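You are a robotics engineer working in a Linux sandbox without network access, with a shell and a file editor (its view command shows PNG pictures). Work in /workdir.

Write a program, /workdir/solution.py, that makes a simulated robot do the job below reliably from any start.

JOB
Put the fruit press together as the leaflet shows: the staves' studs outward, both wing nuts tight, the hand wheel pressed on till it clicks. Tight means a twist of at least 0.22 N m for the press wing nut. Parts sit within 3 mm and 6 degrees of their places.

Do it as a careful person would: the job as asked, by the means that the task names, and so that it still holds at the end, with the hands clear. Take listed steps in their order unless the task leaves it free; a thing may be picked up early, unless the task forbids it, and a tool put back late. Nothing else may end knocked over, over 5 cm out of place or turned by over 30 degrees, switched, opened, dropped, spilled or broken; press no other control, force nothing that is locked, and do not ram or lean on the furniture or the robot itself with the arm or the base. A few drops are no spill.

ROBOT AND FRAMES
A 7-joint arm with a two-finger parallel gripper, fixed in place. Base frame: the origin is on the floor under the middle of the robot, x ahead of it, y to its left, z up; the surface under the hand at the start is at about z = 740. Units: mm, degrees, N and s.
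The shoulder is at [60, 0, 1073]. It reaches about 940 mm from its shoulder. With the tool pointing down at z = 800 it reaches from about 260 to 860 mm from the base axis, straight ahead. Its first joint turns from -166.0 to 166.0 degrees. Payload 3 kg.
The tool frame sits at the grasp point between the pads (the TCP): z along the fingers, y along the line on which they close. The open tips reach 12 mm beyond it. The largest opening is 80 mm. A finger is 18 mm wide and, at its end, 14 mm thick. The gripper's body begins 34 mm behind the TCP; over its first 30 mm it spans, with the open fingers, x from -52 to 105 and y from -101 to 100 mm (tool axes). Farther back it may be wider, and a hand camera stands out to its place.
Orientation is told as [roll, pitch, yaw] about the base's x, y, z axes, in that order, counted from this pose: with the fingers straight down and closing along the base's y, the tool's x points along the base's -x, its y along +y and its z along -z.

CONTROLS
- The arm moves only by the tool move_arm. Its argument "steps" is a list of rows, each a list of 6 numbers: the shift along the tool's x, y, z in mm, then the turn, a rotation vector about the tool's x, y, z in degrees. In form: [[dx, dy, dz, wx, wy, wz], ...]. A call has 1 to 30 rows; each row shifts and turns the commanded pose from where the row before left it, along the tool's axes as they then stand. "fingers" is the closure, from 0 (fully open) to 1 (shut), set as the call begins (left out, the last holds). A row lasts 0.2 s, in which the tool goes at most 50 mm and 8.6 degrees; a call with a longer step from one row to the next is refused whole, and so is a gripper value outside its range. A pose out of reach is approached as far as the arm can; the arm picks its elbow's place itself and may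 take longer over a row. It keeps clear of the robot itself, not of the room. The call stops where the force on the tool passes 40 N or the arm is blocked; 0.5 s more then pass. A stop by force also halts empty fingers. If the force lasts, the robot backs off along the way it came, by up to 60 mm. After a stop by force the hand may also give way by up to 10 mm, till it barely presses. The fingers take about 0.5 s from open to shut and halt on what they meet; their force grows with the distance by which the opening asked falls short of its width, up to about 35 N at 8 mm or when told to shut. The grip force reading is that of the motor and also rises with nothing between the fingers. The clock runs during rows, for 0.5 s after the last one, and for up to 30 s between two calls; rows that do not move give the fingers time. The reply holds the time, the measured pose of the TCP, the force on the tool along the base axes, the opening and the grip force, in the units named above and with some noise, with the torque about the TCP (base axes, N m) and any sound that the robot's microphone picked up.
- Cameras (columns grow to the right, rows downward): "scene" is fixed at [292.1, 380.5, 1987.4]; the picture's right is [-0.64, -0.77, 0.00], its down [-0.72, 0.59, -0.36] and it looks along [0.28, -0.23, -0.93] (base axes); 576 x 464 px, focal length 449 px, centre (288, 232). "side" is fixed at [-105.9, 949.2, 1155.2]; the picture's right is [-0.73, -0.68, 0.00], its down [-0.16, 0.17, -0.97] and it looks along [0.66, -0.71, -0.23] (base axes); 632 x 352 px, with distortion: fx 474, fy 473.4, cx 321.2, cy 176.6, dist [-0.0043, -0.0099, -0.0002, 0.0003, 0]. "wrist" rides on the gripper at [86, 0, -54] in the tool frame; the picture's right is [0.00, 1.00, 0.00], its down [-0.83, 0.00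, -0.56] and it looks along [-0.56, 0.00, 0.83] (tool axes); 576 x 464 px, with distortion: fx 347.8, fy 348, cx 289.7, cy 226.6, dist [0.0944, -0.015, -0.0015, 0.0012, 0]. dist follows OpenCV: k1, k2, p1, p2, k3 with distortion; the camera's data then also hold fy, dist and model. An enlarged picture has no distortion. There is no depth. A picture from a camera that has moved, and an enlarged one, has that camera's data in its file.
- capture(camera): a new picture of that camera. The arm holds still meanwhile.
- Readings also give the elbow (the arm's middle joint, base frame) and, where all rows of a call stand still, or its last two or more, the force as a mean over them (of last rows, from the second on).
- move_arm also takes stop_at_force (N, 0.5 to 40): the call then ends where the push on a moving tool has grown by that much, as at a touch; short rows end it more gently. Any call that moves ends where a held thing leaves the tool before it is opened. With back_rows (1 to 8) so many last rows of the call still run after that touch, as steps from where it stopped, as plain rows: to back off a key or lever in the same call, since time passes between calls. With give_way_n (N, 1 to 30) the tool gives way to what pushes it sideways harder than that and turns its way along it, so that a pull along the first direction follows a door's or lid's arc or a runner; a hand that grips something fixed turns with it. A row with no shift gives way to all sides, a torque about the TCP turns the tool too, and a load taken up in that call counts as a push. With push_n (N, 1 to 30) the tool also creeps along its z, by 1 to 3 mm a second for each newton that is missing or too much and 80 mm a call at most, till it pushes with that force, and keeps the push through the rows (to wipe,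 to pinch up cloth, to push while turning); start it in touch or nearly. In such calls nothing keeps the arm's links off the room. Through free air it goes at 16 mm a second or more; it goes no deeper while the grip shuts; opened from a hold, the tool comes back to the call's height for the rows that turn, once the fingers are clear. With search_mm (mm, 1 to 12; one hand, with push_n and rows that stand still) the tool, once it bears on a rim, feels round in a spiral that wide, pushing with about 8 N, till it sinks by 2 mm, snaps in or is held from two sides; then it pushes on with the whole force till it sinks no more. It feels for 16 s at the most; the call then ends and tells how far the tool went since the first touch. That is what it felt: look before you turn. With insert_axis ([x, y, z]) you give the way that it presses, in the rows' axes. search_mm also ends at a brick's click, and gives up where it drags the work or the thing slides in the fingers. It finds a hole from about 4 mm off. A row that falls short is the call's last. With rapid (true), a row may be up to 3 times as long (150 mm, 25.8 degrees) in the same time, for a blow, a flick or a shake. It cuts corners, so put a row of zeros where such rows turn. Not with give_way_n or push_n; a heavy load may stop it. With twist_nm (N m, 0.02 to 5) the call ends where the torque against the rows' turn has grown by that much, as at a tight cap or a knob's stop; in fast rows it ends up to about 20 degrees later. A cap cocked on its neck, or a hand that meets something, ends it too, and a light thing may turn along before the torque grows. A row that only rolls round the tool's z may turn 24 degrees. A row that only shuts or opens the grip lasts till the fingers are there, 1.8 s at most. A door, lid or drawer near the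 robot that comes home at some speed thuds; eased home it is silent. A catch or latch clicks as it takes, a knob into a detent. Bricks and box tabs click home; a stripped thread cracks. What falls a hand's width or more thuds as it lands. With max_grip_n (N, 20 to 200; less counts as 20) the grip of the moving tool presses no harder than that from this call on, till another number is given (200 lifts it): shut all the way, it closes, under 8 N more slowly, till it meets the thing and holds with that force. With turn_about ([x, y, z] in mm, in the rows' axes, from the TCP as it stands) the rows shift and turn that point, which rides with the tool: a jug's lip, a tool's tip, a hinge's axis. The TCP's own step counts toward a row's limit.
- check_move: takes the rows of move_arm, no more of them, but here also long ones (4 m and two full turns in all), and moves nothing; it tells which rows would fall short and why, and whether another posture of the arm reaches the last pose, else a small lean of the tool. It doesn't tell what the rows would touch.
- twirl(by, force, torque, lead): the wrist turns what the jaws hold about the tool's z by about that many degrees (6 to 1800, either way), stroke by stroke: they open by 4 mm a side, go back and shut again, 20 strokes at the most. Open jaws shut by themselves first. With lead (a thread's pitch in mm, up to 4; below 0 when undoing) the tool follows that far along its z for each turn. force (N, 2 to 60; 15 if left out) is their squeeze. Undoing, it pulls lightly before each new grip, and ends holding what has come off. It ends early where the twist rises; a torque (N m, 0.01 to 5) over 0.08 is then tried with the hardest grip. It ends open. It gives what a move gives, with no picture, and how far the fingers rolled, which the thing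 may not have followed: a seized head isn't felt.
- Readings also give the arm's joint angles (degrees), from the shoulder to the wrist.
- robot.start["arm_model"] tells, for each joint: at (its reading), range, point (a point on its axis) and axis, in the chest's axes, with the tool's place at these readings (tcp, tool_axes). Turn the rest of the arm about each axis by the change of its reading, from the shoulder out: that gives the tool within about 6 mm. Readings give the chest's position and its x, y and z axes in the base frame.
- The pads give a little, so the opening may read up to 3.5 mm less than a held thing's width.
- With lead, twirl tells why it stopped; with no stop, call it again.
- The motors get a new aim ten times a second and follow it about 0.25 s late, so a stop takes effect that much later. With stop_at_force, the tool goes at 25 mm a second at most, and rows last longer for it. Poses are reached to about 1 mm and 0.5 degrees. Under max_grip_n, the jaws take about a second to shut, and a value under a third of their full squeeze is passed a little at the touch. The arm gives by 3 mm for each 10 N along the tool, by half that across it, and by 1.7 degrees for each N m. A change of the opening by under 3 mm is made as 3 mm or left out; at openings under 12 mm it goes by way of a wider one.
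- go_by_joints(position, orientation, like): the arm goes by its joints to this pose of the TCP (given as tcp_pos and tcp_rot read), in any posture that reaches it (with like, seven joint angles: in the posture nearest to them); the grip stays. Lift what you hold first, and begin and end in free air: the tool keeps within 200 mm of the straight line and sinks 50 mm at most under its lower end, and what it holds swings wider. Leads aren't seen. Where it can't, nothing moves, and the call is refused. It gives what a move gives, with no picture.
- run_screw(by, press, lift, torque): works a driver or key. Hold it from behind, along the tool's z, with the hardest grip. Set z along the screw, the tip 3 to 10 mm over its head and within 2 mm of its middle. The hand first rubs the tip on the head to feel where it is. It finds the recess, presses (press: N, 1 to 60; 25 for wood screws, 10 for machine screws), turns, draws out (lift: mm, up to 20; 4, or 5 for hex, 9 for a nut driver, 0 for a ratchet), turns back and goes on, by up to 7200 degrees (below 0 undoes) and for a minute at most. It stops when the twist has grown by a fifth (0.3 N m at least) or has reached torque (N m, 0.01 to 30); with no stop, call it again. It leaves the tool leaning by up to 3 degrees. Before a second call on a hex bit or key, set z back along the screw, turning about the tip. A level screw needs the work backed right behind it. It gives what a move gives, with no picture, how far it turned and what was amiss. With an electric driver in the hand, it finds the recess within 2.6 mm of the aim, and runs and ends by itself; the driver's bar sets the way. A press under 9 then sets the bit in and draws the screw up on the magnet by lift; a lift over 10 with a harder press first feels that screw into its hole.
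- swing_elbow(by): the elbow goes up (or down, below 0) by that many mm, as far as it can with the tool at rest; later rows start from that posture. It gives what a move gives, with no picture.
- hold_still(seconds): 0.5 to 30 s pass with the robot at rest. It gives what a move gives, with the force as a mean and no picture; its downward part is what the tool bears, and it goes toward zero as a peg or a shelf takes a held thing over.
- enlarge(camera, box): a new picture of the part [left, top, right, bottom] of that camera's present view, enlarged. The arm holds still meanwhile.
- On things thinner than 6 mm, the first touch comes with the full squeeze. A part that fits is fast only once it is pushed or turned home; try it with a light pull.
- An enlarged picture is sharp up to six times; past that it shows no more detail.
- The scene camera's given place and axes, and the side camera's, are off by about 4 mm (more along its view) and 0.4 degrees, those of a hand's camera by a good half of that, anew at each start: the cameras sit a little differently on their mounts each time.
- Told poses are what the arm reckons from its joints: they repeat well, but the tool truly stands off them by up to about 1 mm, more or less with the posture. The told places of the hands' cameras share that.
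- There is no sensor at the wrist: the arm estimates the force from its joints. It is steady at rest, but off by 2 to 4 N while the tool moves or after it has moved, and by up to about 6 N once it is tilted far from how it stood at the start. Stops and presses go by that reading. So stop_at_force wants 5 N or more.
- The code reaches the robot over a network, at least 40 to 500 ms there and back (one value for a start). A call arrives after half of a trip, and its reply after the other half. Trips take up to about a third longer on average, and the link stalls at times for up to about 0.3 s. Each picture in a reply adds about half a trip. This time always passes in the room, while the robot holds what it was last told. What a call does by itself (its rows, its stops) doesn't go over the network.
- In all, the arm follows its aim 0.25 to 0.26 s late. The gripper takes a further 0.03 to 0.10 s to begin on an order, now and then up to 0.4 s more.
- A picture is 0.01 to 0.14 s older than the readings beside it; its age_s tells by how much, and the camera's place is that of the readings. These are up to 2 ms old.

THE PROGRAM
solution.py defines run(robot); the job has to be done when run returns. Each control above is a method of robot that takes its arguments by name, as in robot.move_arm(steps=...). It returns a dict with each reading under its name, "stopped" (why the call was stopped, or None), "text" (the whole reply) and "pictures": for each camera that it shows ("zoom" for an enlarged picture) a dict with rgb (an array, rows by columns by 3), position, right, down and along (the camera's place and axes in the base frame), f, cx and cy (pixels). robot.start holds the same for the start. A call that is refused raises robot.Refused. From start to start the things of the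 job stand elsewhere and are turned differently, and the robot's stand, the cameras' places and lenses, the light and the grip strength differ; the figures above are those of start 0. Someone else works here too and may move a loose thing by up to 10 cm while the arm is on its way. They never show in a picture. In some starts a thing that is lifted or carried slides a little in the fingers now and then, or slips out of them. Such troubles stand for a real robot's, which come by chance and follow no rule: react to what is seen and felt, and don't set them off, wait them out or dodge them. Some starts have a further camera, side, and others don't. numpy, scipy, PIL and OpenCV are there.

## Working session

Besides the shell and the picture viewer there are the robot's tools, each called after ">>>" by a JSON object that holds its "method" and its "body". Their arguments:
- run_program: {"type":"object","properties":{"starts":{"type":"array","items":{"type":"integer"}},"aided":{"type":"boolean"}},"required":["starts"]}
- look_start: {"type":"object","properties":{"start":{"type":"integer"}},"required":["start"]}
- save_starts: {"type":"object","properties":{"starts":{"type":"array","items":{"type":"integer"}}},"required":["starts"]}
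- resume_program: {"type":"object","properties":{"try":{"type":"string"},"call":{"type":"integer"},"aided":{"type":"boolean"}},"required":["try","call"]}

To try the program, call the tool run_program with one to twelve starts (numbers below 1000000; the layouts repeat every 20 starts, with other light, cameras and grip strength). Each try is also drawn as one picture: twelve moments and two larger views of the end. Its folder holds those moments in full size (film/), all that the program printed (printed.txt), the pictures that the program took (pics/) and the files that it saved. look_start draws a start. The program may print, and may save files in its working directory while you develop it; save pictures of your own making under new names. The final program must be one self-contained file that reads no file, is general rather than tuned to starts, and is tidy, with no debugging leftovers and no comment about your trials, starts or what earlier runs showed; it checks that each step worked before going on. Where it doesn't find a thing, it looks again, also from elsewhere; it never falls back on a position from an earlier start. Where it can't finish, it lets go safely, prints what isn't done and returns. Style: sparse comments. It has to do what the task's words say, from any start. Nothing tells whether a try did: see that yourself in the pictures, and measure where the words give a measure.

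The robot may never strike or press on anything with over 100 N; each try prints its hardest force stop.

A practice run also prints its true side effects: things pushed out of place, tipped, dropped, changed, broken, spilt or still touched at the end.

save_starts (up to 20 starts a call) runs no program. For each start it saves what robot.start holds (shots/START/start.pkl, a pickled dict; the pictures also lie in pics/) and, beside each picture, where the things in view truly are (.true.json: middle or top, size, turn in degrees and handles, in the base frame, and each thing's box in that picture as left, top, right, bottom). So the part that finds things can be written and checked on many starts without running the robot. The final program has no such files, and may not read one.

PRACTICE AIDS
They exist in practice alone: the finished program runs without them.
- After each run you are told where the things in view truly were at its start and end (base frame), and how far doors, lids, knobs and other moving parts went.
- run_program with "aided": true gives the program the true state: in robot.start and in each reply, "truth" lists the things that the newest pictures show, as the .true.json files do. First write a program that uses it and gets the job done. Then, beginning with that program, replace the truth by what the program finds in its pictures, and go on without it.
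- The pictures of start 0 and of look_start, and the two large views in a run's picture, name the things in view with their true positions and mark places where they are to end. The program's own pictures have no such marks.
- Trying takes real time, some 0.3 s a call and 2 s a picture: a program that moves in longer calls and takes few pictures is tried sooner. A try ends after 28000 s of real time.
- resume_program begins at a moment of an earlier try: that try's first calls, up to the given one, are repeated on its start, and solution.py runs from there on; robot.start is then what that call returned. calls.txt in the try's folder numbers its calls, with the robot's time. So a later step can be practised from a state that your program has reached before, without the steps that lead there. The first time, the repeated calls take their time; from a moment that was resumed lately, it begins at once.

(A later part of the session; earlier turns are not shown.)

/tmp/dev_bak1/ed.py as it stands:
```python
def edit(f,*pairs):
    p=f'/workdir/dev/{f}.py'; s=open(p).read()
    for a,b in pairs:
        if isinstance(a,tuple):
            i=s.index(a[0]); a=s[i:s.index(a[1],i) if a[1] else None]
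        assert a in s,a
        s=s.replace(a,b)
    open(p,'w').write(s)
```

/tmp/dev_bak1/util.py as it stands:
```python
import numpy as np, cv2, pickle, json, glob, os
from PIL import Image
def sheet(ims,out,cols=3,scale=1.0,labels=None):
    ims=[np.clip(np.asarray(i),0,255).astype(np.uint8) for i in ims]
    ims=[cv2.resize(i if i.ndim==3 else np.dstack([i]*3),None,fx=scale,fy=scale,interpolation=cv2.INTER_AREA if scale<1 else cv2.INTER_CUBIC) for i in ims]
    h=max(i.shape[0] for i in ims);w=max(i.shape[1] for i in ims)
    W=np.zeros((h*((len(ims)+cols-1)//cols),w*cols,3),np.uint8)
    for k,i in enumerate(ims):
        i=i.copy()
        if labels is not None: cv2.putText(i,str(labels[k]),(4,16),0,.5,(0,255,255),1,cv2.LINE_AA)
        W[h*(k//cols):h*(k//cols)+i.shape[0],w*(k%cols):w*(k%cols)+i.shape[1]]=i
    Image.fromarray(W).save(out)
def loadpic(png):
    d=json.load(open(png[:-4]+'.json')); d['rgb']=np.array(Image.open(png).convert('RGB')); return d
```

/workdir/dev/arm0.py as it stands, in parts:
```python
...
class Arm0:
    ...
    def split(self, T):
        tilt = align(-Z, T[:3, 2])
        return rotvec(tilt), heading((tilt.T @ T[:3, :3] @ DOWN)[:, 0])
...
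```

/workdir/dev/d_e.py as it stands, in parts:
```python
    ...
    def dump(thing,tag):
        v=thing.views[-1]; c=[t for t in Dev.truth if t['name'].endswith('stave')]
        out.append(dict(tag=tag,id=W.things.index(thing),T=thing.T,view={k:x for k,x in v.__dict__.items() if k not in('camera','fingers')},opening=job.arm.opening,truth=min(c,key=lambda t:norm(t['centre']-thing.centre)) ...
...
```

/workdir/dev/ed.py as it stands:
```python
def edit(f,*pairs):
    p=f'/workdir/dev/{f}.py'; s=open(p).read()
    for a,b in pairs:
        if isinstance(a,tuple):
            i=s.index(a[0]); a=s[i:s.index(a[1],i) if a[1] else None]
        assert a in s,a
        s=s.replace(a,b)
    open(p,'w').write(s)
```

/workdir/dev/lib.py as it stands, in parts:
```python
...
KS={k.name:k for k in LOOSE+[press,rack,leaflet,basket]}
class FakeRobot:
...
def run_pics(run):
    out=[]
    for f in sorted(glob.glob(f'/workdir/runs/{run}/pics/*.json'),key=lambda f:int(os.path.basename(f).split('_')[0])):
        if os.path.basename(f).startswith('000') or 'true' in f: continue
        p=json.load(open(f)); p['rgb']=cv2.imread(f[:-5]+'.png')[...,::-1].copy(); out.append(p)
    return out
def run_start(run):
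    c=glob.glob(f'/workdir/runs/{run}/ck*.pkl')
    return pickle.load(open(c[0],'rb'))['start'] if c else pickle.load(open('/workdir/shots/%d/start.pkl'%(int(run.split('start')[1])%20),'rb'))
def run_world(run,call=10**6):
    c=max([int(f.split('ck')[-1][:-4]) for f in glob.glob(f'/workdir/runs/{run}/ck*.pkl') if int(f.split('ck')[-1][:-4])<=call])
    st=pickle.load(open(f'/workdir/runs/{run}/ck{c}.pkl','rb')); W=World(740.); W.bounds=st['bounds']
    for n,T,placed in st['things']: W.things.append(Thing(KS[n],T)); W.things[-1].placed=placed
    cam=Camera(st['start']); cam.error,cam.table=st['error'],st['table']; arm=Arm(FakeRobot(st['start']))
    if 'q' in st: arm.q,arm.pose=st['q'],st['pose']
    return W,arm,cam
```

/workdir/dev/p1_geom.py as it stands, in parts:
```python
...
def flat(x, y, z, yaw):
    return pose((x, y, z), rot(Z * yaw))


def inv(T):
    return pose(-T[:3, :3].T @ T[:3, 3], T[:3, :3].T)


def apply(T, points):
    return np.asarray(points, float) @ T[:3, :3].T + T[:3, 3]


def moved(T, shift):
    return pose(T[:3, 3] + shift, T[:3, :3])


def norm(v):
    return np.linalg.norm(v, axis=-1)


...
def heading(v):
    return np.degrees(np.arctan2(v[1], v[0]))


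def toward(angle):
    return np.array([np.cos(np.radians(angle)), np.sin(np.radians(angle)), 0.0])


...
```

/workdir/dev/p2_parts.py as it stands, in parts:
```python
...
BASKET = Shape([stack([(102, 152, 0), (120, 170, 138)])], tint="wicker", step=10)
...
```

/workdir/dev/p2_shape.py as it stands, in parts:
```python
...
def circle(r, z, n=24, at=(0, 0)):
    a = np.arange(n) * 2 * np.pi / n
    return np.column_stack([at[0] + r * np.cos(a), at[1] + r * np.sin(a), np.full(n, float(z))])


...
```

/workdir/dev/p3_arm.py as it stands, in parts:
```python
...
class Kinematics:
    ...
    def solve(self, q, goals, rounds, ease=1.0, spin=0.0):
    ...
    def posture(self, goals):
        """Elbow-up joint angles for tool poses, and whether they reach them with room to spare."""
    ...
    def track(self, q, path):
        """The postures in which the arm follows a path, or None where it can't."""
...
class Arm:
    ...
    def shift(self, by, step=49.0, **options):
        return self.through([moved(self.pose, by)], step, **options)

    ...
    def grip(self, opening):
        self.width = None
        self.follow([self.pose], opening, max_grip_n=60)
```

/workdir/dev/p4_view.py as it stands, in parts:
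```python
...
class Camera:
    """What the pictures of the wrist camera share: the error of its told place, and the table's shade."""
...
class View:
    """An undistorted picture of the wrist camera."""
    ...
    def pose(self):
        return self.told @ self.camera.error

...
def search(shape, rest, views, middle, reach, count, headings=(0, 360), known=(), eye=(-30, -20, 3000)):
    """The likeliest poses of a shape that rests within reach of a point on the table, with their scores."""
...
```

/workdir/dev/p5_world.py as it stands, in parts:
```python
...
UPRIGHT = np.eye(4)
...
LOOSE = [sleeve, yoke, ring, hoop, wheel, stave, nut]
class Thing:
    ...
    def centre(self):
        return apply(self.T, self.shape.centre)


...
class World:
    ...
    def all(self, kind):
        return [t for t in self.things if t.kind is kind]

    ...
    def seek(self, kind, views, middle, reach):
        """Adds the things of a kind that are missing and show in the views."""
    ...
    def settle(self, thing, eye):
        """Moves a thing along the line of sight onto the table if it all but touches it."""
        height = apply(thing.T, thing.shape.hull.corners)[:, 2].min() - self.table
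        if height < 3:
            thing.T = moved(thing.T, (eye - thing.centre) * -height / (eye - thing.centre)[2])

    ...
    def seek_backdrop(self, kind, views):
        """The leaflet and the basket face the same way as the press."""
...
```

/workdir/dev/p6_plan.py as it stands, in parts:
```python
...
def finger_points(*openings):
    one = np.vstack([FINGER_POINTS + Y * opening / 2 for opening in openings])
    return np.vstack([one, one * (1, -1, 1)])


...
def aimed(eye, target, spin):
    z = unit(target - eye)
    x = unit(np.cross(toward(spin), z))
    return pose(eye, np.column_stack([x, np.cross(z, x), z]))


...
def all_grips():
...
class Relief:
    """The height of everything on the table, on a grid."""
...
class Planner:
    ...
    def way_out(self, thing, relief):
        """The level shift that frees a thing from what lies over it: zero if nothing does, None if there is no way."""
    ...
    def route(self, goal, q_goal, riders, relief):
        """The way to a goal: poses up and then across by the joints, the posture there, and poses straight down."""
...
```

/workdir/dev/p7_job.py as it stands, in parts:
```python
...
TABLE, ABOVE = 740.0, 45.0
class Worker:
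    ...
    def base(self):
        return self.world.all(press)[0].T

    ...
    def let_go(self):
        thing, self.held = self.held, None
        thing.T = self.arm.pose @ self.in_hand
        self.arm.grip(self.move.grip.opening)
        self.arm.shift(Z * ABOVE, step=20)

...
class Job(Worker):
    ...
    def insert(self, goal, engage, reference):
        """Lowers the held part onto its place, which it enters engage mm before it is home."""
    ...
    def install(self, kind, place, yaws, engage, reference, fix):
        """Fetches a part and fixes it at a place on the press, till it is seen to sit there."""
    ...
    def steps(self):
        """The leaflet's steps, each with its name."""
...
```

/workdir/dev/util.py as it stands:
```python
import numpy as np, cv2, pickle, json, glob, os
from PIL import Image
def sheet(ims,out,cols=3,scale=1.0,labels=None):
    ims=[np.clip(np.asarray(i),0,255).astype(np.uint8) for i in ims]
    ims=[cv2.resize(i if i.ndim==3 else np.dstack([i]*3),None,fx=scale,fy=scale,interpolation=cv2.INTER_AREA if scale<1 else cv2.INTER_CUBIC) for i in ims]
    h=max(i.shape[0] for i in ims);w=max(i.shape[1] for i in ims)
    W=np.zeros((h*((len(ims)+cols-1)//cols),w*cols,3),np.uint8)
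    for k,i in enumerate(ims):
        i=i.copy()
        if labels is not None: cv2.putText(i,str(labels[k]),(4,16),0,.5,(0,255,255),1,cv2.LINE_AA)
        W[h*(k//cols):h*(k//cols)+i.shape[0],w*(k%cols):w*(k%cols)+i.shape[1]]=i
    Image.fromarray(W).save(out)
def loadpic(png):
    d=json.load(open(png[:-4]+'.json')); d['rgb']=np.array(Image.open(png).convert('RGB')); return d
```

View /tmp/a.png

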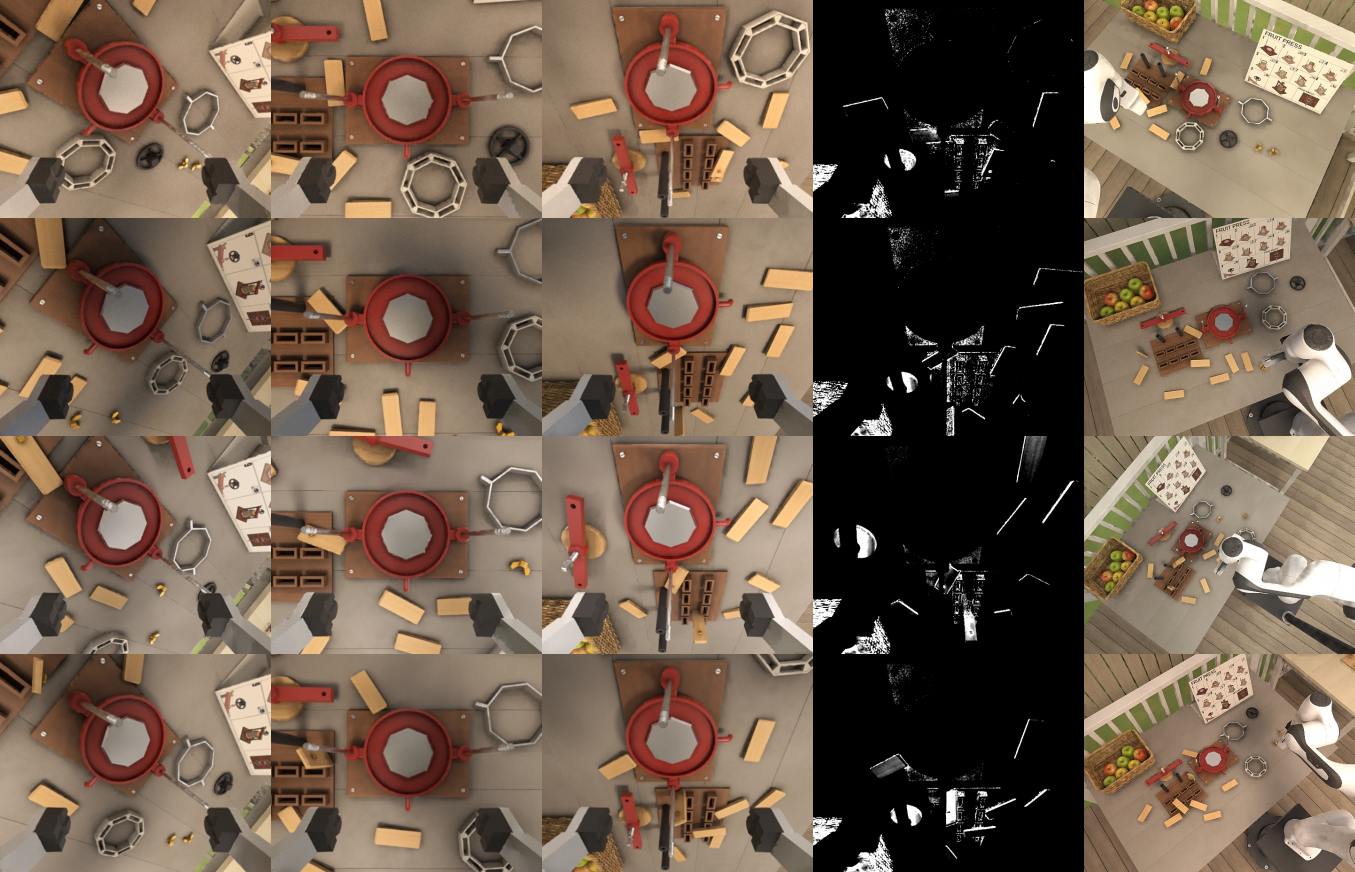

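```bash
cd /workdir; cat > /tmp/t.py <<'E'
import sys; sys.path.insert(0,'/workdir/dev')
from lib import *
W,A,cam=run_world('026_start9'); kin=A.kin
for angle,radius,seen,spin in [(24,620,960,180),(24,620,960,0),(0,560,920,0),(-24,560,920,0),(24,560,920,0)]:
    out, foot = toward(10 + angle), kin.shoulder * (1, 1, 0) + Z * TABLE
    tools = [aimed(foot + out * (radius - draw) + Z * 490, foot + out * seen, heading(out) + spin) @ inv(cam.mount) for draw in range(0, 200, 20)]
    q,ok=kin.posture(tools); print(angle,radius,spin,ok*1,tools[0][:3,3],tools[0][:3,2],q[0])
E
python3 /tmp/t.py
```

```text
24 620 180 [0 0 0 0 0 0 0 0 0 0] [ 591.78  358.25 1130.03] [ 0.77  0.52 -0.36] [  33.9     6.58   -0.02  136.1    -0.3   -31.69 -179.77]
24 620 0 [1 1 1 1 1 1 1 1 1 1] [ 645.13  395.25 1175.07] [ 0.01  0.   -1.  ] [34.05 30.42 -0.   60.33 -0.05 88.73  0.07]
0 560 0 [1 1 1 1 1 1 1 1 1 1] [ 697.64  112.88 1177.42] [ 0.04  0.01 -1.  ] [10.05 14.75 -0.   83.94 -0.05 79.25  0.08]
-24 560 0 [1 1 1 1 1 1 1 1 1 1] [ 688.41 -156.27 1177.42] [ 0.03 -0.01 -1.  ] [-13.95  14.75  -0.    83.94  -0.05  79.25   0.08]
24 560 0 [1 1 1 1 1 1 1 1 1 1] [ 596.59  362.51 1177.42] [ 0.03  0.02 -1.  ] [34.05 14.75 -0.   83.94 -0.05 79.25  0.08]
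```

```bash
cd /workdir; cat > /tmp/e.py <<'E'
import sys; sys.path.insert(0,'/workdir/dev')
from ed import edit
edit('p4_view',('''"""What the pictures of the wrist camera share: the error of its told place, and the table's shade."""

    def __init__(self, start):
        picture = start["pictures"]["wrist"]''','''"""What the pictures of a camera share: the error of its told place, and the table's shade."""

    def __init__(self, start, name="wrist"):
        picture = start["pictures"][name]'''),('"""An undistorted picture of the wrist camera."""','"""An undistorted picture."""'))
E
python3 /tmp/e.py; cat > /tmp/t.py <<'E'
import sys; sys.path.insert(0,'/workdir/dev')
from lib import *
runs=[f'025_start{s}' for s in (1,3,4,6,7,12,15,17,2,5)]+[f'026_start{s}' for s in (0,8,9,10,11,13,14,16,18,19,6,12)]
for run in runs:
    W,A,cam=run_world(run); st=run_start(run); st['pictures']['scene']=loadpic(f'/workdir/runs/{run}/pics/000_scene.png')
    sc=Camera(st,'scene'); V=[View(cam,80,p) for p in run_pics(run)[:8]]; base=W.all(press)[0].T; facing=heading(base[:,0]); o=run
    for views in ([sc.plain],V+[sc.plain]):
        g=search(BASKET, UPRIGHT, views, base[:3, 3], 700, 20, (facing - 12, facing + 14), eye=(-400, 0, 500))
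        g=[(s,T) for s,T in g if apply(inv(base),T[:3,3])[0]>120][:2]
        o+=' | '+' '.join('%.2f %s'%(s,apply(inv(base),T[:3,3])[:2].round()) for s,T in g)
    print(o)
E
time python3 /tmp/t.py
```

```text
025_start1 | 0.87 [325. 447.] 0.39 [325. 324.] | 0.67 [325. 447.] 0.31 [325. 324.]
025_start3 | 0.41 [324. 412.] 0.30 [271. 404.] | 0.34 [324. 412.] 0.19 [324. 307.]
025_start4 | 0.92 [324. 438.] 0.55 [333. 509.] | 0.68 [324. 438.] 0.34 [324. 324.]
025_start6 | 0.61 [325. 438.] 0.32 [325. 543.] | 0.45 [325. 438.] 0.23 [334. 543.]
025_start7 | 0.93 [315. 456.] 0.43 [315. 334.] | 0.67 [315. 456.] 0.34 [324. 342.]
025_start12 | 0.82 [316. 438.] 0.45 [264. 438.] | 0.58 [316. 438.] 0.32 [325. 324.]
025_start15 | 0.93 [325. 438.] 0.42 [334. 561.] | 0.68 [325. 438.] 0.21 [500. 429.]
025_start17 | 0.95 [316. 465.] 0.44 [316. 342.] | 0.67 [325. 465.] 0.34 [325. 351.]
025_start2 | 0.48 [325. 447.] 0.37 [246. 421.] | 0.42 [325. 447.] 0.25 [254. 421.]
025_start5 | 0.77 [342. 447.] 0.47 [342. 351.] | 0.51 [342. 447.] 0.31 [342. 342.]
026_start0 | 1.02 [324. 438.] 0.49 [333. 517.] | 0.74 [324. 438.] 0.37 [324. 333.]
026_start8 | 0.45 [324. 438.] 0.32 [333. 552.] | 0.42 [324. 438.] 0.27 [333. 552.]
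026_start9 | 0.47 [316. 447.] 0.46 [316. 403.] | 0.31 [316. 447.] 0.31 [316. 403.]
026_start10 | 1.03 [325. 447.] 0.60 [325. 517.] | 0.72 [325. 447.] 0.42 [325. 508.]
026_start11 | 1.05 [315. 447.] 0.56 [254. 447.] | 0.74 [315. 447.] 0.37 [254. 439.]
026_start13 | 1.06 [329. 453.] 0.47 [329. 341.] | 0.78 [329. 453.] 0.37 [329. 341.]
026_start14 | 0.77 [315. 447.] 0.41 [324. 561.] | 0.56 [315. 447.] 0.29 [324. 561.]
026_start16 | 0.93 [325. 447.] 0.83 [325. 403.] | 0.72 [325. 447.] 0.24 [ 289. -211.]
026_start18 | 0.42 [316. 403.] 0.33 [316. 482.] | 0.35 [325. 412.] 0.19 [ 351. -167.]
026_start19 | 0.99 [316. 447.] 0.54 [324. 553.] | 0.67 [324. 447.] 0.36 [324. 553.]
026_start6 | 0.61 [325. 438.] 0.32 [325. 543.] | 0.45 [325. 438.] 0.23 [325. 543.]
026_start12 | 0.82 [316. 438.] 0.44 [316. 324.] | 0.58 [316. 438.] 0.32 [325. 324.]
real	0m18.051s
user	0m17.719s
sys	0m0.772s
```

```bash
cd /workdir; cat > /tmp/e.py <<'E'
import sys; sys.path.insert(0,'/workdir/dev')
from ed import edit
edit('p7_job',('''        stations += [(a, 620, 960, 180) for a in (-24, 0, 24)]
''',''),('from a near, a far and an outward row','from a near and a far row'),
('world.seek_backdrop(kind, views)','world.seek_backdrop(kind, views + [Camera(self.robot.start, "scene").plain])'))
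edit('p5_world',('if score > 0.12 and','if score > 0.2 and'))
edit('d_base',("{'wrist':v['wrist']}","{'wrist':v['wrist'],'scene':v['scene']}"))
E
python3 /tmp/e.py; cat > dev/mkworlds.py <<'E'
import sys; sys.path.insert(0,'/workdir/dev')
from lib import *
runs=[f'025_start{s}' for s in (1,3,4,7,15,17,2,5)]+[f'026_start{s}' for s in (0,8,9,10,11,13,14,16,18,19,6,12)]
out={}
for run in runs:
    s=int(run.split('start')[1]); W0,A,cam=run_world(run); st=run_start(run); st['pictures']['scene']=loadpic(f'/workdir/runs/{run}/pics/000_scene.png')
    V=[View(cam,80,p) for p in run_pics(run)[:8]]; W=World(740.); W.things=[W0.things[0]]; base=W.things[0].T
    for k in (leaflet,basket): W.seek_backdrop(k,V+[Camera(st,'scene').plain])
    for k in [rack]+LOOSE: W.seek(k,V,apply(base,X*-70),700)
    tr=json.load(open(f'/workdir/shots/{s}/pics/000_scene.true.json')) if os.path.exists(f'/workdir/shots/{s}/pics/000_scene.true.json') else None
    o=[]
    for t in W.things:
        if t.kind in LOOSE:
            m=min(W0.all(t.kind),key=lambda u:norm(u.centre-t.centre))
            if norm(m.centre-t.centre)<15: t.T=m.T
            else: o.append((t.kind.name,t.centre.round(),round(t.q,2))); W.settle(t,t.centre+Z)
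    print(s,len(W.things),[round(t.q,2) for t in W.things[1:3]],[(t.T[:2,3].round()) for t in W.things[1:3]],'min stave %.2f'%min(t.q for t in W.all(stave)),o,flush=True)
    st['pictures']={'wrist':st['pictures']['wrist']}
    out[s]=(st,[(t.kind.name,t.T) for t in W.things])
pickle.dump(out,open('/workdir/dev/worlds.pkl','wb'))
E
time python3 dev/mkworlds.py
```

```text
1 20 [0.54, 0.67] [array([ 897., -359.]), array([1016.,  449.])] min stave 0.59 []
3 20 [0.51, 0.34] [array([ 918., -218.]), array([1016.,  513.])] min stave 0.63 []
4 20 [0.63, 0.68] [array([886., -85.]), array([1015.,  538.])] min stave 0.49 []
7 20 [0.57, 0.67] [array([ 907., -241.]), array([1006.,  555.])] min stave 0.60 []
15 20 [0.53, 0.68] [array([ 927., -135.]), array([1015.,  540.])] min stave 0.56 []
17 20 [0.54, 0.67] [array([ 875., -198.]), array([1015.,  565.])] min stave 0.60 []
2 20 [0.56, 0.42] [array([ 887., -256.]), array([1016.,  448.])] min stave 0.64 []
5 20 [0.64, 0.51] [array([ 906., -250.]), array([1032.,  547.])] min stave 0.61 []
0 20 [0.53, 0.74] [array([ 916., -230.]), array([1014.,  538.])] min stave 0.56 []
8 20 [0.53, 0.42] [array([ 927., -319.]), array([1014.,  438.])] min stave 0.58 []
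9 20 [0.54, 0.31] [array([ 896., -199.]), array([1006.,  598.])] min stave 0.60 [('stave', array([874., 222., 750.]), 0.6)]
10 20 [0.47, 0.72] [array([917., -97.]), array([1015.,  648.])] min stave 0.58 []
11 20 [0.52, 0.74] [array([ 875., -187.]), array([1006.,  496.])] min stave 0.46 []
13 20 [0.6, 0.78] [array([ 508., -789.]), array([1112., -331.])] min stave 0.58 []
14 20 [0.66, 0.56] [array([ 927., -220.]), array([1006.,  546.])] min stave 0.50 []
16 20 [0.54, 0.72] [array([ 867., -257.]), array([1017.,  448.])] min stave 0.56 []
18 20 [0.37, 0.35] [array([ 907., -317.]), array([1015.,  312.])] min stave 0.61 []Traceback (most recent call last):
  File "/workdir/dev/mkworlds.py", line 14, in <module>
    m=min(W0.all(t.kind),key=lambda u:norm(u.centre-t.centre))
ValueError: min() iterable argument is empty

real	9m3.258s
user	10m27.153s
sys	0m10.330s
```

```bash
cd /workdir; sed -i 's/m=min(W0.all(t.kind),key=lambda u:norm(u.centre-t.centre))/m=min(W0.all(t.kind),key=lambda u:norm(u.centre-t.centre),default=W0.things[0])/; s/^runs=\(.*\)$/runs=(\1)[int(sys.argv[1])::2]/; s#dev/worlds.pkl#dev/worlds%s.pkl'"'"'%sys.argv[1]+'"'"'#' dev/mkworlds.py; tail -1 dev/mkworlds.py; (OMP_NUM_THREADS=1 python3 dev/mkworlds.py 0 > /tmp/w0.txt 2>&1 &) ; OMP_NUM_THREADS=1 python3 dev/mkworlds.py 1 > /tmp/w1.txt 2>&1; sleep 20; tail -n 2 /tmp/w0.txt /tmp/w1.txt; ls dev/*.pkl
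```

```text
pickle.dump(out,open('/workdir/dev/worlds%s.pkl'%sys.argv[1]+'','wb'))
==> /tmp/w0.txt <==
14 20 [0.66, 0.56] [array([ 927., -220.]), array([1006.,  546.])] min stave 0.50 []
18 20 [0.37, 0.35] [array([ 907., -317.]), array([1015.,  312.])] min stave 0.61 []

==> /tmp/w1.txt <==
19 20 [0.63, 0.67] [array([906., -58.]), array([1015.,  647.])] min stave 0.59 [('yoke', array([826., 470., 787.]), 0.64), ('stave', array([895., 252., 748.]), 0.68)]
12 20 [0.6, 0.58] [array([ 886., -108.]), array([1006.,  588.])] min stave 0.58 []
dev/worlds1.pkl
```

```bash
cd /workdir; sleep 20; ls dev/*.pkl; cat > dev/sim.py <<'E'
import sys; sys.path.insert(0,'/workdir/dev')
from lib import *
import lib
WORLDS={**pickle.load(open('/workdir/dev/worlds0.pkl','rb')),**pickle.load(open('/workdir/dev/worlds1.pkl','rb'))}
_G=all_grips(); lib.all_grips=lambda:_G
class Sim(Job):
    def __init__(s,n):
        st,things=WORLDS[n]; Job.__init__(s,FakeRobot(st)); s.world.things=[Thing(KS[k],T.copy()) for k,T in things]; s.log=[]
        s.world.bounds=ConvexHull([t.centre[:2] for t in s.world.things]).equations
        arm=s.arm
        def follow(path,opening=None,**k):
            if path:
                qs=arm.kin.track(arm.q,path)
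                if qs is None: s.log.append('!track'); return False
                arm.pose,arm.q=path[-1],qs[-1]
            if opening is not None: arm.opening=opening
            return True
        arm.follow=follow
    def go(s,T,q,opening=None):
        arm=s.arm; riders=finger_points(arm.opening, opening or arm.opening)[::3]
        if s.held: riders = np.vstack([riders, apply(s.in_hand, s.held.shape.cloud[::1 + len(s.held.shape.cloud) // 400])])
        s.planner.route(T,q,riders,Relief(s.world,s.held)); arm.pose,arm.q=T,arm.kin.solve(q[None],T[None],8)[0][0]
        if opening is not None: arm.opening=opening
    def picture(s,points=None): return None
    def search_all(s): pass
    def take(s,thing,move):
        s.go(moved(move.tool,Z*ABOVE),move.q,move.grip.opening); s.arm.pose,s.arm.q=move.tool,move.q
        s.held,s.move,s.in_hand,s.arm.width=thing,move,inv(move.grip.G),move.grip.width; s.arm.opening=move.grip.width
        s.log.append('%s(%d,%d)%.0f'%(thing.kind.name.split()[-1][:3],*thing.centre[:2],move.cost)); return True
    def see_held(s,view): s.held.T=s.arm.pose@s.in_hand; return True
    def lower(s,level,slow,force=7): s.arm.shift(Z*(level-s.arm.pose[2,3]+(1 if force>6 else 2 if s.held else 6))); return 1
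    def aim_at(s,goal,*a): return goal@inv(s.in_hand)
    def seated(s,thing,goal): thing.T,thing.placed=goal,True; s.log[-1]+='*'; return True
    def screw_fit(s,goal,*a): s.let_go(); return moved(goal,Z*-7.6)
    def click_fit(s,goal,*a): s.let_go(); return goal
    def drag(s,thing,move):
        s.log.append('DRAG'+'gt'[not move.grip]+' %s(%d,%d)+(%d,%d)'%(thing.kind.name,*thing.centre[:2],*move.way_out[:2]))
        s.go(moved(move.tool,Z*ABOVE),move.q); thing.T=moved(thing.T,move.way_out); thing.known=False
    def set_down(s,goal):
        Job.set_down(s,goal); s.log[-1]+='>(%d,%d)%s'%(*goal[:2,3],'' if goal[2,2]>0.85 else 'L')
def refit(self,thing,view): thing.known=True; return True
World.refit=refit
def play(n,upto=99):
    s=Sim(n); t=time.time()
    try:
        for name,args in list(s.steps())[:upto]: s.install(*args)
        res='OK'
    except Trouble as e: res='FAIL %s: %s'%(name,e)
    return s,'%d %s %.0fs'%(n,res,time.time()-t)
if __name__=='__main__':
    lib.print=lambda *a: None
    for n in map(int,sys.argv[1:]):
        s,res=play(n); print(res,' '.join(s.log)[:900],flush=True)
E
export OMP_NUM_THREADS=1; (python3 dev/sim.py 0 2 4 6 8 10 12 14 16 18 > /tmp/s0.txt 2>&1 &); timeout 560 python3 dev/sim.py 1 3 5 7 9 11 13 15 17 19 > /tmp/s1.txt 2>&1; cat /tmp/s0.txt /tmp/s1.txt
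```

```text
dev/worlds0.pkl
dev/worlds1.pkl
0 OK 85s rin(493,-82)2* sta(678,272)5>(537,-152) sta(535,-154)4* sta(584,424)5>(525,-105)L sta(535,-154)7>(534,-156) sta(535,-154)3* sta(549,503)5>(529,-204)L sta(535,-154)7>(535,-156) sta(535,-154)2* sta(527,341)11>(534,-156) sta(535,-154)4* sta(427,314)9>(534,-156) sta(535,-154)2* sta(502,121)8>(534,-156) sta(535,-154)4* DRAGt stave(685,608)+(-103,-37) sta(581,571)6>(519,-201)L sta(535,-154)6>(535,-156) sta(535,-154)2* DRAGt stave(822,185)+(19,-108) sta(841,77)8>(546,-105)L sta(535,-154)7>(535,-152) sta(535,-154)2* hoo(773,-140)4* sle(717,334)4* sle(717,433)4* yok(811,381)3* nut(535,-301)12>(551,-193) nut(551,-193)5* nut(570,-378)11>(554,-194) nut(554,-194)5* whe(804,-339)2*
2 FAIL stave 5: the stave doesn't stay in its place 28s rin(453,-140)2* sta(545,-10)3* sta(564,488)10>(470,-155) sta(470,-157)2* sta(550,198)8>(472,-156) sta(470,-157)3* sta(464,223)9>(472,-159) sta(470,-157)4* sta(498,92)10>(470,-155) sta(470,-157)4>(470,-155) sta(470,-157)3>(470,-155) sta(470,-157)3>(470,-155) sta(470,-157)3>(470,-155) sta(470,-157)3>(470,-155) sta(470,-157)3>(470,-155) sta(470,-157)3>(470,-155) sta(470,-157)3
4 FAIL stave 7: no stave could be taken 52s rin(507,-191)2* sta(621,361)3* sta(487,387)9>(529,-178) sta(526,-178)3* sta(540,152)6>(476,-182)L sta(526,-178)7>(525,-180) sta(526,-178)2* sta(562,226)11>(526,-176) sta(526,-178)2* sta(645,537)12>(526,-176) sta(526,-178)4* DRAGt stave(722,501)+(-84,70) sta(638,571)9>(528,-180) sta(526,-178)3* DRAGt stave(806,152)+(-6,-34) DRAGt stave(800,117)+(6,34) DRAGt stave(806,152)+(-6,-34) DRAGt stave(800,117)+(6,34) DRAGt stave(806,152)+(-6,-34) DRAGt stave(800,117)+(6,34) DRAGt stave(806,152)+(-6,-34) DRAGt stave(800,117)+(6,34) DRAGt stave(806,152)+(-6,-34) DRAGt stave(800,117)+(6,34) DRAGt stave(806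,152)+(-6,-34) DRAGt stave(800,117)+(6,34) DRAGt stave(806,152)+(-6,-34) DRAGt stave(800,117)+(6,34) DRAGt stave(806,152)+(-6,-34) DRAGt stave(800,117)+(6,34)
6 OK 68s rin(438,82)2* sta(611,301)3* sta(486,273)9>(451,125) sta(449,126)4* sta(545,486)9>(449,124) sta(449,126)2* sta(814,98)11>(411,88)L DRAGg stave(461,85)+(-17,30) sta(443,115)14>(456,108) sta(456,106)3* DRAGt stave(712,478)+(6,34) DRAGt stave(718,513)+(-84,70) sta(634,583)7>(399,126)L sta(449,126)10>(449,124) sta(449,126)2* DRAGt stave(888,115)+(-17,30) DRAGt stave(871,145)+(-6,-34) DRAGt stave(864,111)+(6,-34) sta(871,76)16>(509,72)L sta(461,85)11>(459,86) sta(461,85)3* DRAGt stave(821,175)+(-6,-34) DRAGt stave(815,141)+(6,-34) DRAGt stave(821,106)+(35,-60) sta(856,46)8>(411,75)L sta(461,85)14>(461,87) sta(461,85)3* sle(716,336)7>(439,19) sta(731,282)11>(431,126)L sta(470,157)13>(472,159) sta(470,157)3* hoo(726,-136)2* sle(439,19)5* sle(715,435)4* yok(825,370)3* nut(573,-142)9>(551,-193) nut(551,-193)5* nut(441,-178)10>(551,-193) nut(551,-193)5* whe(722,-317)1*
8 FAIL yoke: no yoke could be taken 36s rin(556,-235)2* sta(585,356)3* sta(839,225)7>(557,-204)L sta(558,-254)9>(558,-251) sta(558,-254)2* sta(461,252)12>(557,-255) sta(558,-254)2* sta(602,277)7>(570,-205)L sta(558,-254)11>(560,-252) sta(558,-254)3* sta(527,106)12>(556,-254) sta(558,-254)3* sta(741,372)13>(511,-271)L sta(725,387)10>(539,85)L sta(490,91)14>(490,89) sta(490,91)4* sta(558,-254)14>(560,-252) sta(558,-254)2* DRAGt stave(770,209)+(-32,-11) sta(737,197)6>(526,-292)L DRAGg stave(558,-254)+(17,-30) sta(576,-284)8>(557,-255) sta(558,-254)4* hoo(782,-244)11>(558,-254) hoo(558,-254)2* sle(660,260)4* sle(667,360)4*
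10 FAIL stave 6: no stave could be taken 41s rin(625,-72)2* sta(478,234)8>(583,-85) sta(583,-82)2* sta(425,324)7>(581,-84) sta(583,-82)3* sta(432,567)10>(583,-85) sta(583,-82)2* sta(456,158)8>(584,-84) sta(583,-82)3* sta(534,391)12>(433,376) sta(434,374)4* DRAGt stave(706,370)+(-32,-11) DRAGt stave(673,358)+(26,22) DRAGt stave(700,380)+(-26,-22) DRAGt stave(673,358)+(26,22) DRAGt stave(700,380)+(-26,-22) DRAGt stave(673,358)+(26,22) DRAGt stave(700,380)+(-26,-22) DRAGt stave(673,358)+(26,22) DRAGt stave(700,380)+(-26,-22) DRAGt stave(673,358)+(26,22) DRAGt stave(700,380)+(-26,-22) DRAGt stave(673,358)+(26,22) DRAGt stave(700,380)+(-26,-22) DRAGt stave(673,358)+(26,22) DRAGt stave(700,380)+(-26,-22) DRAGt stave(673,358)+(26,22)
12 OK 28s rin(463,4)2* sta(553,533)6>(420,13)L sta(469,21)8>(469,19) sta(469,21)2* sta(508,641)9>(471,20) sta(469,21)4* sta(528,451)10>(471,20) sta(469,21)3* sta(515,157)9>(469,19) sta(469,21)4* sta(430,255)9>(469,23) sta(469,21)4* sta(510,325)11>(434,169) sta(434,166)2* DRAGt stave(579,260)+(-70,0) sta(509,260)25>(462,176) sta(462,179)3* DRAGt stave(824,105)+(6,-34) sta(830,71)8>(517,9)L sta(469,21)9>(469,19) sta(469,21)2* hoo(797,-127)8>(431,79) hoo(431,79)2* sle(717,385)4* sle(717,485)5* yok(822,444)4* nut(428,-135)12>(491,-71) nut(491,-71)5* nut(474,-202)12>(495,-171) nut(495,-171)5* whe(640,-220)1*
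14 FAIL yoke: no yoke could be taken 45s rin(375,-141)2* sta(609,438)3* sta(431,307)10>(448,312) sta(448,314)3* sta(532,-22)9>(454,-107) sta(456,-106)2* sta(471,450)9>(457,-107) sta(456,-106)3* sta(441,71)9>(466,-62) sta(464,-64)4* sta(529,109)5>(436,41)L sta(461,85)8>(467,-45) sta(467,-42)4* sle(717,435)7>(467,-42) DRAGt stave(817,435)+(-32,11) DRAGt stave(784,447)+(-6,34) DRAGt stave(778,482)+(-17,30) DRAGt stave(760,512)+(-26,22) DRAGt stave(733,535)+(-103,37) sta(630,572)9>(429,241) sta(429,239)2* sle(717,335)7>(414,136) DRAGt stave(678,276)+(26,22) sta(705,299)16>(432,267)L sta(448,314)14>(446,316) sta(448,314)3* hoo(768,-145)2* sle(467,-42)5* sle(414,136)5*
16 FAIL stave 7: no stave could be taken 41s rin(472,-19)2* sta(549,119)3* sta(453,339)11>(471,-1) sta(470,0)4* sta(382,143)8>(427,96) sta(427,98)2* sta(682,452)9>(410,145)L sta(427,98)9>(427,96) sta(427,98)4* sta(558,268)13>(427,100) sta(427,98)3* sta(520,267)10>(416,203) sta(415,205)4* DRAGt stave(859,42)+(-17,-30) DRAGt stave(841,11)+(6,34) DRAGt stave(847,46)+(-6,-34) DRAGt stave(841,11)+(6,34) DRAGt stave(847,46)+(-6,-34) DRAGt stave(841,11)+(6,34) DRAGt stave(847,46)+(-6,-34) DRAGt stave(841,11)+(6,34) DRAGt stave(847,46)+(-6,-34) DRAGt stave(841,11)+(6,34) DRAGt stave(847,46)+(-6,-34) DRAGt stave(841,11)+(6,34) DRAGt stave(847,46)+(-6,-34) DRAGt stave(841,11)+(6,34) DRAGt stave(847,46)+(-6,-34) DRAGt stave(841,11)+(6,34)
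18 FAIL stave 8: no stave could be taken 24s rin(477,-342)2* sta(465,-85)6>(463,-295) sta(464,-293)2* sta(436,126)9>(463,-295) sta(464,-293)3* sta(498,204)11>(463,-295) sta(464,-293)2* sta(570,-47)5>(454,-245)L sta(464,-293)7>(466,-292) sta(464,-293)2* sta(620,59)8>(424,-264)L sta(464,-293)6>(463,-295) sta(464,-293)3* sta(706,101)11>(466,-295) sta(464,-293)3* DRAGt stave(754,255)+(-12,68) sta(742,324)10>(417,-277)L sta(464,-293)12>(466,-292) sta(464,-293)2* yok(825,169)13>(476,-374)
1 OK 60s rin(625,-226)2* sta(606,326)6* sta(586,438)9>(530,-242) sta(532,-240)3* sta(566,472)10>(532,-238) sta(532,-240)3* sta(415,319)7>(433,332) sta(431,334)3* sta(407,136)8>(415,256) sta(415,258)3* sta(744,396)6>(408,378)L sta(431,334)9>(431,336) sta(431,334)2* DRAGt stave(807,70)+(17,30) sta(824,100)15>(582,-242)L sta(532,-240)8>(529,-240) sta(532,-240)3* sle(716,237)6>(415,258) sta(689,165)14>(530,-242) sta(532,-240)4* hoo(802,-247)9>(558,-254) hoo(558,-254)2* sle(415,258)5* sle(717,337)4* yok(826,272)2* nut(483,-407)10>(514,-265) nut(514,-265)5* nut(394,-150)10>(505,-231) nut(505,-231)4* whe(686,-434)1*
3 FAIL stave 8: no stave could be taken 56s rin(517,-154)2* sta(505,235)9>(534,-155) sta(535,-154)2* sta(367,432)8>(371,431) sta(371,428)2* sta(387,235)7>(376,387) sta(374,388)2* sta(498,111)8>(450,129) sta(450,126)2* sta(525,477)11>(416,392) sta(414,394)2* sta(636,531)14>(371,418)L sta(414,394)12>(416,392) sta(414,394)4* DRAGt stave(826,151)+(12,-68) sta(839,82)16>(535,-152) sta(535,-154)3* sle(716,334)5>(414,394) yok(826,370)13>(403,223) sle(716,435)7>(498,-168)
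5 FAIL stave 8: no stave could be taken 59s rin(395,-83)2* sta(425,118)8>(533,-156) sta(535,-154)2* sta(628,210)5>(574,-122)L sta(535,-154)10>(533,-152) sta(535,-154)2* sta(507,470)11>(533,-156) sta(535,-154)2* sta(541,544)6>(489,-174)L sta(535,-154)12>(535,-152) sta(535,-154)2* DRAGt stave(555,193)+(-17,30) sta(538,224)21>(461,181) sta(461,178)3* DRAGt stave(854,89)+(-17,-30) sta(837,59)10>(535,-152) sta(535,-154)2* DRAGt stave(707,523)+(-54,95) sta(652,618)7>(485,134)L sta(461,178)7>(463,177) sta(461,178)2* DRAGt stave(733,362)+(17,-30) DRAGt stave(750,332)+(17,-30) DRAGt stave(768,301)+(-17,30) DRAGt stave(750,332)+(17,-30) DRAGt stave(768,301)+(-17,30) DRAGt stave(750,332)+(17,-30) DRAGt stave(768,301)+(-17,30) DRAGt stave(750,332)+(17,-30) DRAGt stave(768,301)+(-17,30) DRAGt stave(750,332)+(17,-30) DRAGt stave(768,301)+(-17,30) DRAGt stave(750,332)+(17,-30) DRAGt stave(768,301)+(-17,30) DRAGt stave(750,332)+(17,-30) DRAGt sta
7 OK 41s rin(428,21)2* sta(561,305)3* sta(585,543)8>(462,83) sta(461,85)4* sta(511,421)11>(461,82) sta(461,85)2* sta(471,286)9>(461,87) sta(461,85)2* sta(570,234)5>(428,171)L sta(449,126)9>(449,124) sta(449,126)2* sta(663,313)7>(413,155)L DRAGg stave(449,126)+(-26,22) sta(423,149)14>(448,128) sta(449,126)3* sta(870,55)8>(559,-271)L sta(554,-321)8>(553,-322) sta(554,-321)3* sta(645,248)10>(410,156)L sta(449,126)10>(449,124) sta(449,126)4* hoo(741,-201)2* sle(717,335)4* sle(716,435)5* yok(812,362)3* nut(534,-156)9>(554,-185) nut(554,-185)5* nut(423,-274)10>(554,-185) nut(554,-185)5* whe(799,-416)3*
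9 FAIL stave 7: no stave could be taken 58s rin(507,91)2* sta(449,234)14>(478,211) sta(478,213)2* sta(384,464)8>(390,451) sta(389,453)3* sta(552,412)9>(387,454) sta(389,453)4* sta(687,609)9>(391,453) sta(389,453)3* sta(535,304)13>(416,392) sta(414,393)2* DRAGt stave(552,469)+(-26,-22) sta(525,446)7>(412,395) sta(414,393)2* sle(715,385)5>(414,393) DRAGt stave(728,309)+(-35,0) DRAGt stave(693,309)+(35,0) DRAGt stave(728,309)+(-35,0) DRAGt stave(693,309)+(35,0) DRAGt stave(728,309)+(-35,0) DRAGt stave(693,309)+(35,0) DRAGt stave(728,309)+(-35,0) DRAGt stave(693,309)+(35,0) DRAGt stave(728,309)+(-35,0) DRAGt stave(693,309)+(35,0) DRAGt stave(728,309)+(-35,0) DRAGt stave(693,309)+(35,0) DRAGt stave(728,309)+(-35,0) DRAGt stave(693,309)+(35,0) DRAGt stave(728,309)+(-35,0)
11 FAIL stave 6: no stave could be taken 63s rin(546,-273)2* sta(498,292)9>(560,-255) sta(559,-254)3* sta(473,355)9>(557,-255) sta(559,-254)3* sta(565,-14)12>(557,-255) sta(559,-254)2* sta(686,558)7>(523,-218)L sta(559,-254)8>(557,-255) sta(559,-254)3* sta(706,428)7>(599,-283)L sta(559,-254)7>(559,-252) sta(559,-254)4* DRAGt stave(820,132)+(-6,-34) DRAGt stave(814,97)+(6,-34) DRAGt stave(820,63)+(-6,-34) DRAGt stave(814,28)+(17,30) DRAGt stave(832,58)+(6,34) DRAGt stave(838,93)+(-17,-30) DRAGt stave(820,63)+(-6,-34) DRAGt stave(814,28)+(17,30) DRAGt stave(832,58)+(6,34) DRAGt stave(838,93)+(-17,-30) DRAGt stave(820,63)+(-6,-34) DRAGt stave(814,28)+(17,30) DRAGt stave(832,58)+(6,34) DRAGt stave(838,93)+(-17,-30) DRAGt stave(820,63)+(-6,-34) DRAGt stave(814,28)+(17,30)
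13 FAIL stave 8: no stave could be taken 107s rin(258,-379)2* sta(449,-198)8>(261,-458) sta(263,-456)3* sta(625,-108)10>(264,-455) sta(263,-456)2* sta(641,-290)6>(257,-407)L sta(263,-456)8>(264,-455) sta(263,-456)3* sta(684,-77)15>(261,-456) sta(263,-456)3* DRAGt stave(642,-564)+(-26,-22) sta(615,-586)6>(312,-466)L sta(263,-456)8>(261,-456) sta(263,-456)2* DRAGt stave(934,-111)+(-84,70) sta(850,-40)11>(263,-459) sta(263,-456)3* sle(744,-269)6>(263,-456) sta(800,-244)15>(443,-220) sta(441,-220)2* DRAGg yoke(846,-322)+(-35,0) DRAGg yoke(811,-322)+(-32,-11) DRAGg yoke(778,-334)+(-6,-34) DRAGg yoke(772,-369)+(6,34) DRAGg yoke(778,-334)+(-6,-34) DRAGg yoke(772,-369)+(6,34) DRAGg yoke(778,-334)+(-6,-34) DRAGg yoke(772,-369)+(6,34) DRAGg yoke(778,-334)+(-6,-34) DRAGg yoke(772,-369)+(6,34) DRAGg yoke(778,-334)+(-6,-34) DRAGg yoke(772,-369)+(6,34) DRAGg yoke(778,-334)+(-6,-34) DRAGg yoke(772,-369)+(6,34) DRAGg yoke(778,-334)+(-6,-34) DRAGg y
15 FAIL stave 8: no stave could be taken 62s rin(508,-107)2* sta(389,388)11>(415,353) sta(413,353)3* sta(459,523)8>(396,370) sta(394,371)3* sta(455,197)7>(396,370) sta(394,371)2* sta(566,200)14>(396,370) sta(394,371)3* sta(531,388)10>(416,392) sta(414,393)2* sta(620,543)13>(416,392) sta(414,393)3* DRAGt stave(682,498)+(-6,34) DRAGt stave(676,532)+(-84,70) sta(592,603)4>(459,371)L sta(414,393)9>(416,393) sta(414,393)2* DRAGt stave(841,184)+(-17,-30) DRAGt stave(823,154)+(6,-34) DRAGt stave(829,120)+(-6,-34) DRAGt stave(823,85)+(6,34) DRAGt stave(829,120)+(-6,-34) DRAGt stave(823,85)+(6,34) DRAGt stave(829,120)+(-6,-34) DRAGt stave(823,85)+(6,34) DRAGt stave(829,120)+(-6,-34) DRAGt stave(823,85)+(6,34) DRAGt stave(829,120)+(-6,-34) DRAGt stave(823,85)+(6,34) DRAGt stave(829,120)+(-6,-34) DRAGt stave(823,85)+(6,34) DRAGt stave(829,120)+(-6,-34)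 DRAGt stave(823,85)+(6,34)
17 OK 29s rin(463,63)2* sta(467,507)8>(537,-156) sta(535,-154)4* sta(614,585)10>(535,-156) sta(535,-154)4* sta(518,350)9>(534,-156) sta(535,-154)2* sta(443,255)15>(537,-152) sta(535,-154)3* sta(509,231)9>(535,-152) sta(535,-154)4* DRAGt stave(720,499)+(-54,95) sta(665,595)7>(537,-156) sta(535,-154)3* sle(715,435)6>(535,-154) sta(791,495)10>(451,128) sta(450,126)2* sle(715,335)7>(438,39) DRAGt stave(842,393)+(-65,-23) sta(776,369)13>(514,299)L sta(464,293)11>(466,293) sta(464,293)3* hoo(775,-162)2* sle(535,-154)4* sle(438,39)5* yok(898,189)4* nut(422,-301)11>(559,-189) nut(559,-189)5* nut(549,-315)11>(551,-193) nut(551,-193)5* whe(724,-333)1*
19 FAIL stave 2: the stave doesn't stay in its place 13s rin(455,43)2* sta(622,486)4* sta(525,559)10>(527,-51) sta(527,-49)3>(527,-51) sta(527,-49)3>(527,-51) sta(527,-49)3>(527,-51) sta(527,-49)3>(527,-51) sta(527,-49)3>(527,-51) sta(527,-49)3>(527,-51) sta(527,-49)3>(527,-51) sta(527,-49)3
```

```bash
cd /workdir; grep -h -A7 "DRAG stave" runs/022_start*/log.txt | grep -v "home\|orient\|TEXT" | tr -s ' ' | cut -c1-150 | head -50; python3 - <<'E'
import pickle,numpy as np
st=pickle.load(open('/workdir/dev/worlds0.pkl','rb'))[1][0]
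print(st['arm_model']['range'])
E
```

```text
251 c143 p42 DRAG stave [ 558.7 -145.6 747.3] -0.60 [-32.9 -12. 0. ] [-0.1 -0. -1. ] True
263 c146 p43 refit stave 0.80 [-0.4 0.3 -1.6] 1.23
263 c146 p43 truth stave err [-0.8 -0.9 0.4] tilt 85.3/86 yaw 0.2
267 c148 p43 down [-0.5 -0.4 -0.1] [-2.3 0.3 -2. ] False
269 c149 p43 gripped 35.00 36 35.20 [-2.2 0.2 -2.1]
276 c154 p44 refit stave 0.80 [-0.1 -0.3 -0.8] 0.37
--
470 c291 p65 DRAG stave [808.5 69.4 749.8] 14.85 [ 6.1 -34.5 0. ] [-0. 0.2 -1. ] False
483 c295 p65 lower 0.06 [ 1.1 -0.3 0.6] False
484 c296 p65 pressed [0.2 0.1 2.4]
486 c297 p65 dragged [ 6.3 -33.9 -0.9] [-1.5 2.1 2.1]
489 c299 p65 go 7 1 True 26.35 [-17.2 2.2 20.8 -0.5 -22.3 2. 12.3] None
491 c301 p66 refit stave 0.80 [-1. 1.8 1.4] 13.54
491 c301 p66 truth stave err [0.7 0.3 5.2] tilt 86.1/86 yaw 0.4
491 c301 p66 DRAG stave [813.7 37.3 751.2] 10.18 [12.2 68.9 0. ] [-0. 0.4 -0.9] False
499 c305 p66 lower 0.65 [-0.4 -1.3 2.7] False
500 c306 p66 pressed [-1.7 -0.8 6.4]
504 c307 p66 dragged [11.9 68.8 -0.1] [-0.2 -2.7 3.8]
507 c310 p67 refit stave 0.81 [-0.6 -2.4 -0. ] 0.61
507 c310 p67 truth stave err [1. 0.6 5.3] tilt 86.3/86 yaw -0.5
507 c310 p67 MOVE stave [825. 103.6 751.3] cost 13.9 w 36 G [ 0. -12.9 25.7] [0. 1. 0.2] z [-0. -0.2 -1. ] -> [ 582.3 -242. 744.6] [-1. 0. 0.1]
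--
524 c321 p69 DRAG stave [689.2 166.6 759.8] 18.49 [-26.8 -22.5 0. ] [ 0.6 0.2 -0.8] False
532 c322 p69 go 30 7 True 46.03 [ 52.9 4.3 -50.3 -1.5 31.7 1.7 -24. ] None
539 c326 p69 lower 1.93 [-0.9 -1.4 3.1] False
540 c327 p69 pressed [-2.9 -2.1 9.1]
542 c328 p69 dragged [-25.3 -21.5 0.3] [ 1.8 -0.2 12. ]
551 c332 p70 refit stave 0.86 [-3.1 -0.2 1.3] 1.02
551 c332 p70 truth stave err [0.9 1.9 5.5] tilt 91.4/91 yaw 0.5
551 c332 p70 DRAG stave [660.9 144.9 761.5] 20.27 [26.8 22.5 0. ] [ 0.6 -0.4 -0.7] False
560 c336 p70 lower 0.55 [-1.1 -3.7 2.6] False
561 c337 p70 pressed [-1.2 -3.3 8.5]
563 c338 p70 dragged [27.3 21.4 -0.4] [-4.5 -4.5 4.7]
566 c341 p71 refit stave 0.44 [-1.8 2.1 -0.5] 1.16
566 c341 p71 truth stave err [ 9. 11.7 5.3] tilt 89.3/91 yaw -179.9
572 c344 p72 refit stave 0.83 [ 0.2 -0.5 0.4] 0.57
--
465 c239 p57 DRAG stave [ 526.8 -175.3 794.7] -1.44 [35. 0. 0.] [ 0. -0. -1.] True
482 c242 p58 refit stave 0.82 [ 0.8 0.3 -1.8] 0.26
482 c242 p58 truth stave err [ 0.5 -1.8 0. ] tilt 179.9/180 yaw -0.4
486 c244 p58 down [ 0.1 0. -0.1] [0.8 0.1 0.1] False
488 c245 p58 gripped 35.20 36 38.50 [1.1 0.3 0.4]
500 c251 p59 refit stave 0.65 [ 0.3 -0.4 0.5] 1.25
--
569 c289 p67 DRAG stave [ 559.3 -175.5 794.7] -1.02 [ 32.9 -12. 0. ] [ 0.5 -0. -0.9] True
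590 c292 p68 refit stave 0.72 [ 1.6 -1.1 -0.5] 0.43
590 c292 p68 truth stave err [-0.9 0.4 3.5] tilt 179.7/180 yaw -0.3
594 c294 p68 down [-0.2 -0.7 0.7] [-0.3 1.1 -0.6] False
595 c295 p68 gripped 9.00 9 37.90 [-0.5 1. -0.6]
604 c300 p69 refit stave 0.03 [ 0. 3.4 -0.2] 2.44
[[-164.0, 164.0], [-99.0, 99.0], [-164.0, 164.0], [6.0, 174.0], [-164.0, 164.0], [-33.0, 179.0], [-209.0, 119.0]]
```

```bash
cd /workdir; cat > dev/top.py <<'E'
import sys; sys.path.insert(0,'/workdir/dev')
from sim import *
def top(W,k=0.45,box=(300,1050,-500,800),base=None):
    b=W.all(press)[0].T; Rb=flat(0,0,0,-heading(b[:,0])); off=np.array([690,100,0])-apply(Rb,b[:3,3])*(1,1,0)
    img=np.full((int((box[1]-box[0])*k),int((box[3]-box[2])*k),3),235,np.uint8)
    def px(p): p=apply(Rb,p)+off; return np.int32(np.column_stack([(box[3]-p[:,1])*k,(box[1]-p[:,0])*k])*16)
    S=[(apply(t.T,s.corners),t) for t in W.things for s in t.shape.solids]
    for c,t in sorted(S,key=lambda x:x[0][:,2].max()):
        col={stave:(230,180,90),press:(200,90,90),rack:(150,110,80),yoke:(220,40,40),sleeve:(0,0,0),nut:(200,160,0)}.get(t.kind,(150,150,150))
        h=cv2.convexHull(px(c)); cv2.fillConvexPoly(img,h,col,cv2.LINE_AA,4); cv2.polylines(img,[h],True,(60,60,60),1,cv2.LINE_AA,4)
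    for r in (798,857,890): cv2.polylines(img,[px(circle(r,0,200,(60,0)))],True,(0,0,255),1,cv2.LINE_AA,4)
    return img
if __name__=='__main__':
    ns=list(map(int,sys.argv[1:])); sheet([top(Sim(n).world,0.5,(480,1000,-100,760)) for n in ns],'/tmp/a.png',4,1,ns)
E
python3 dev/top.py 2 3 4 5 6 8 9 10 11 13 14 15 16 17 18 19
```

```text
(no output)
```

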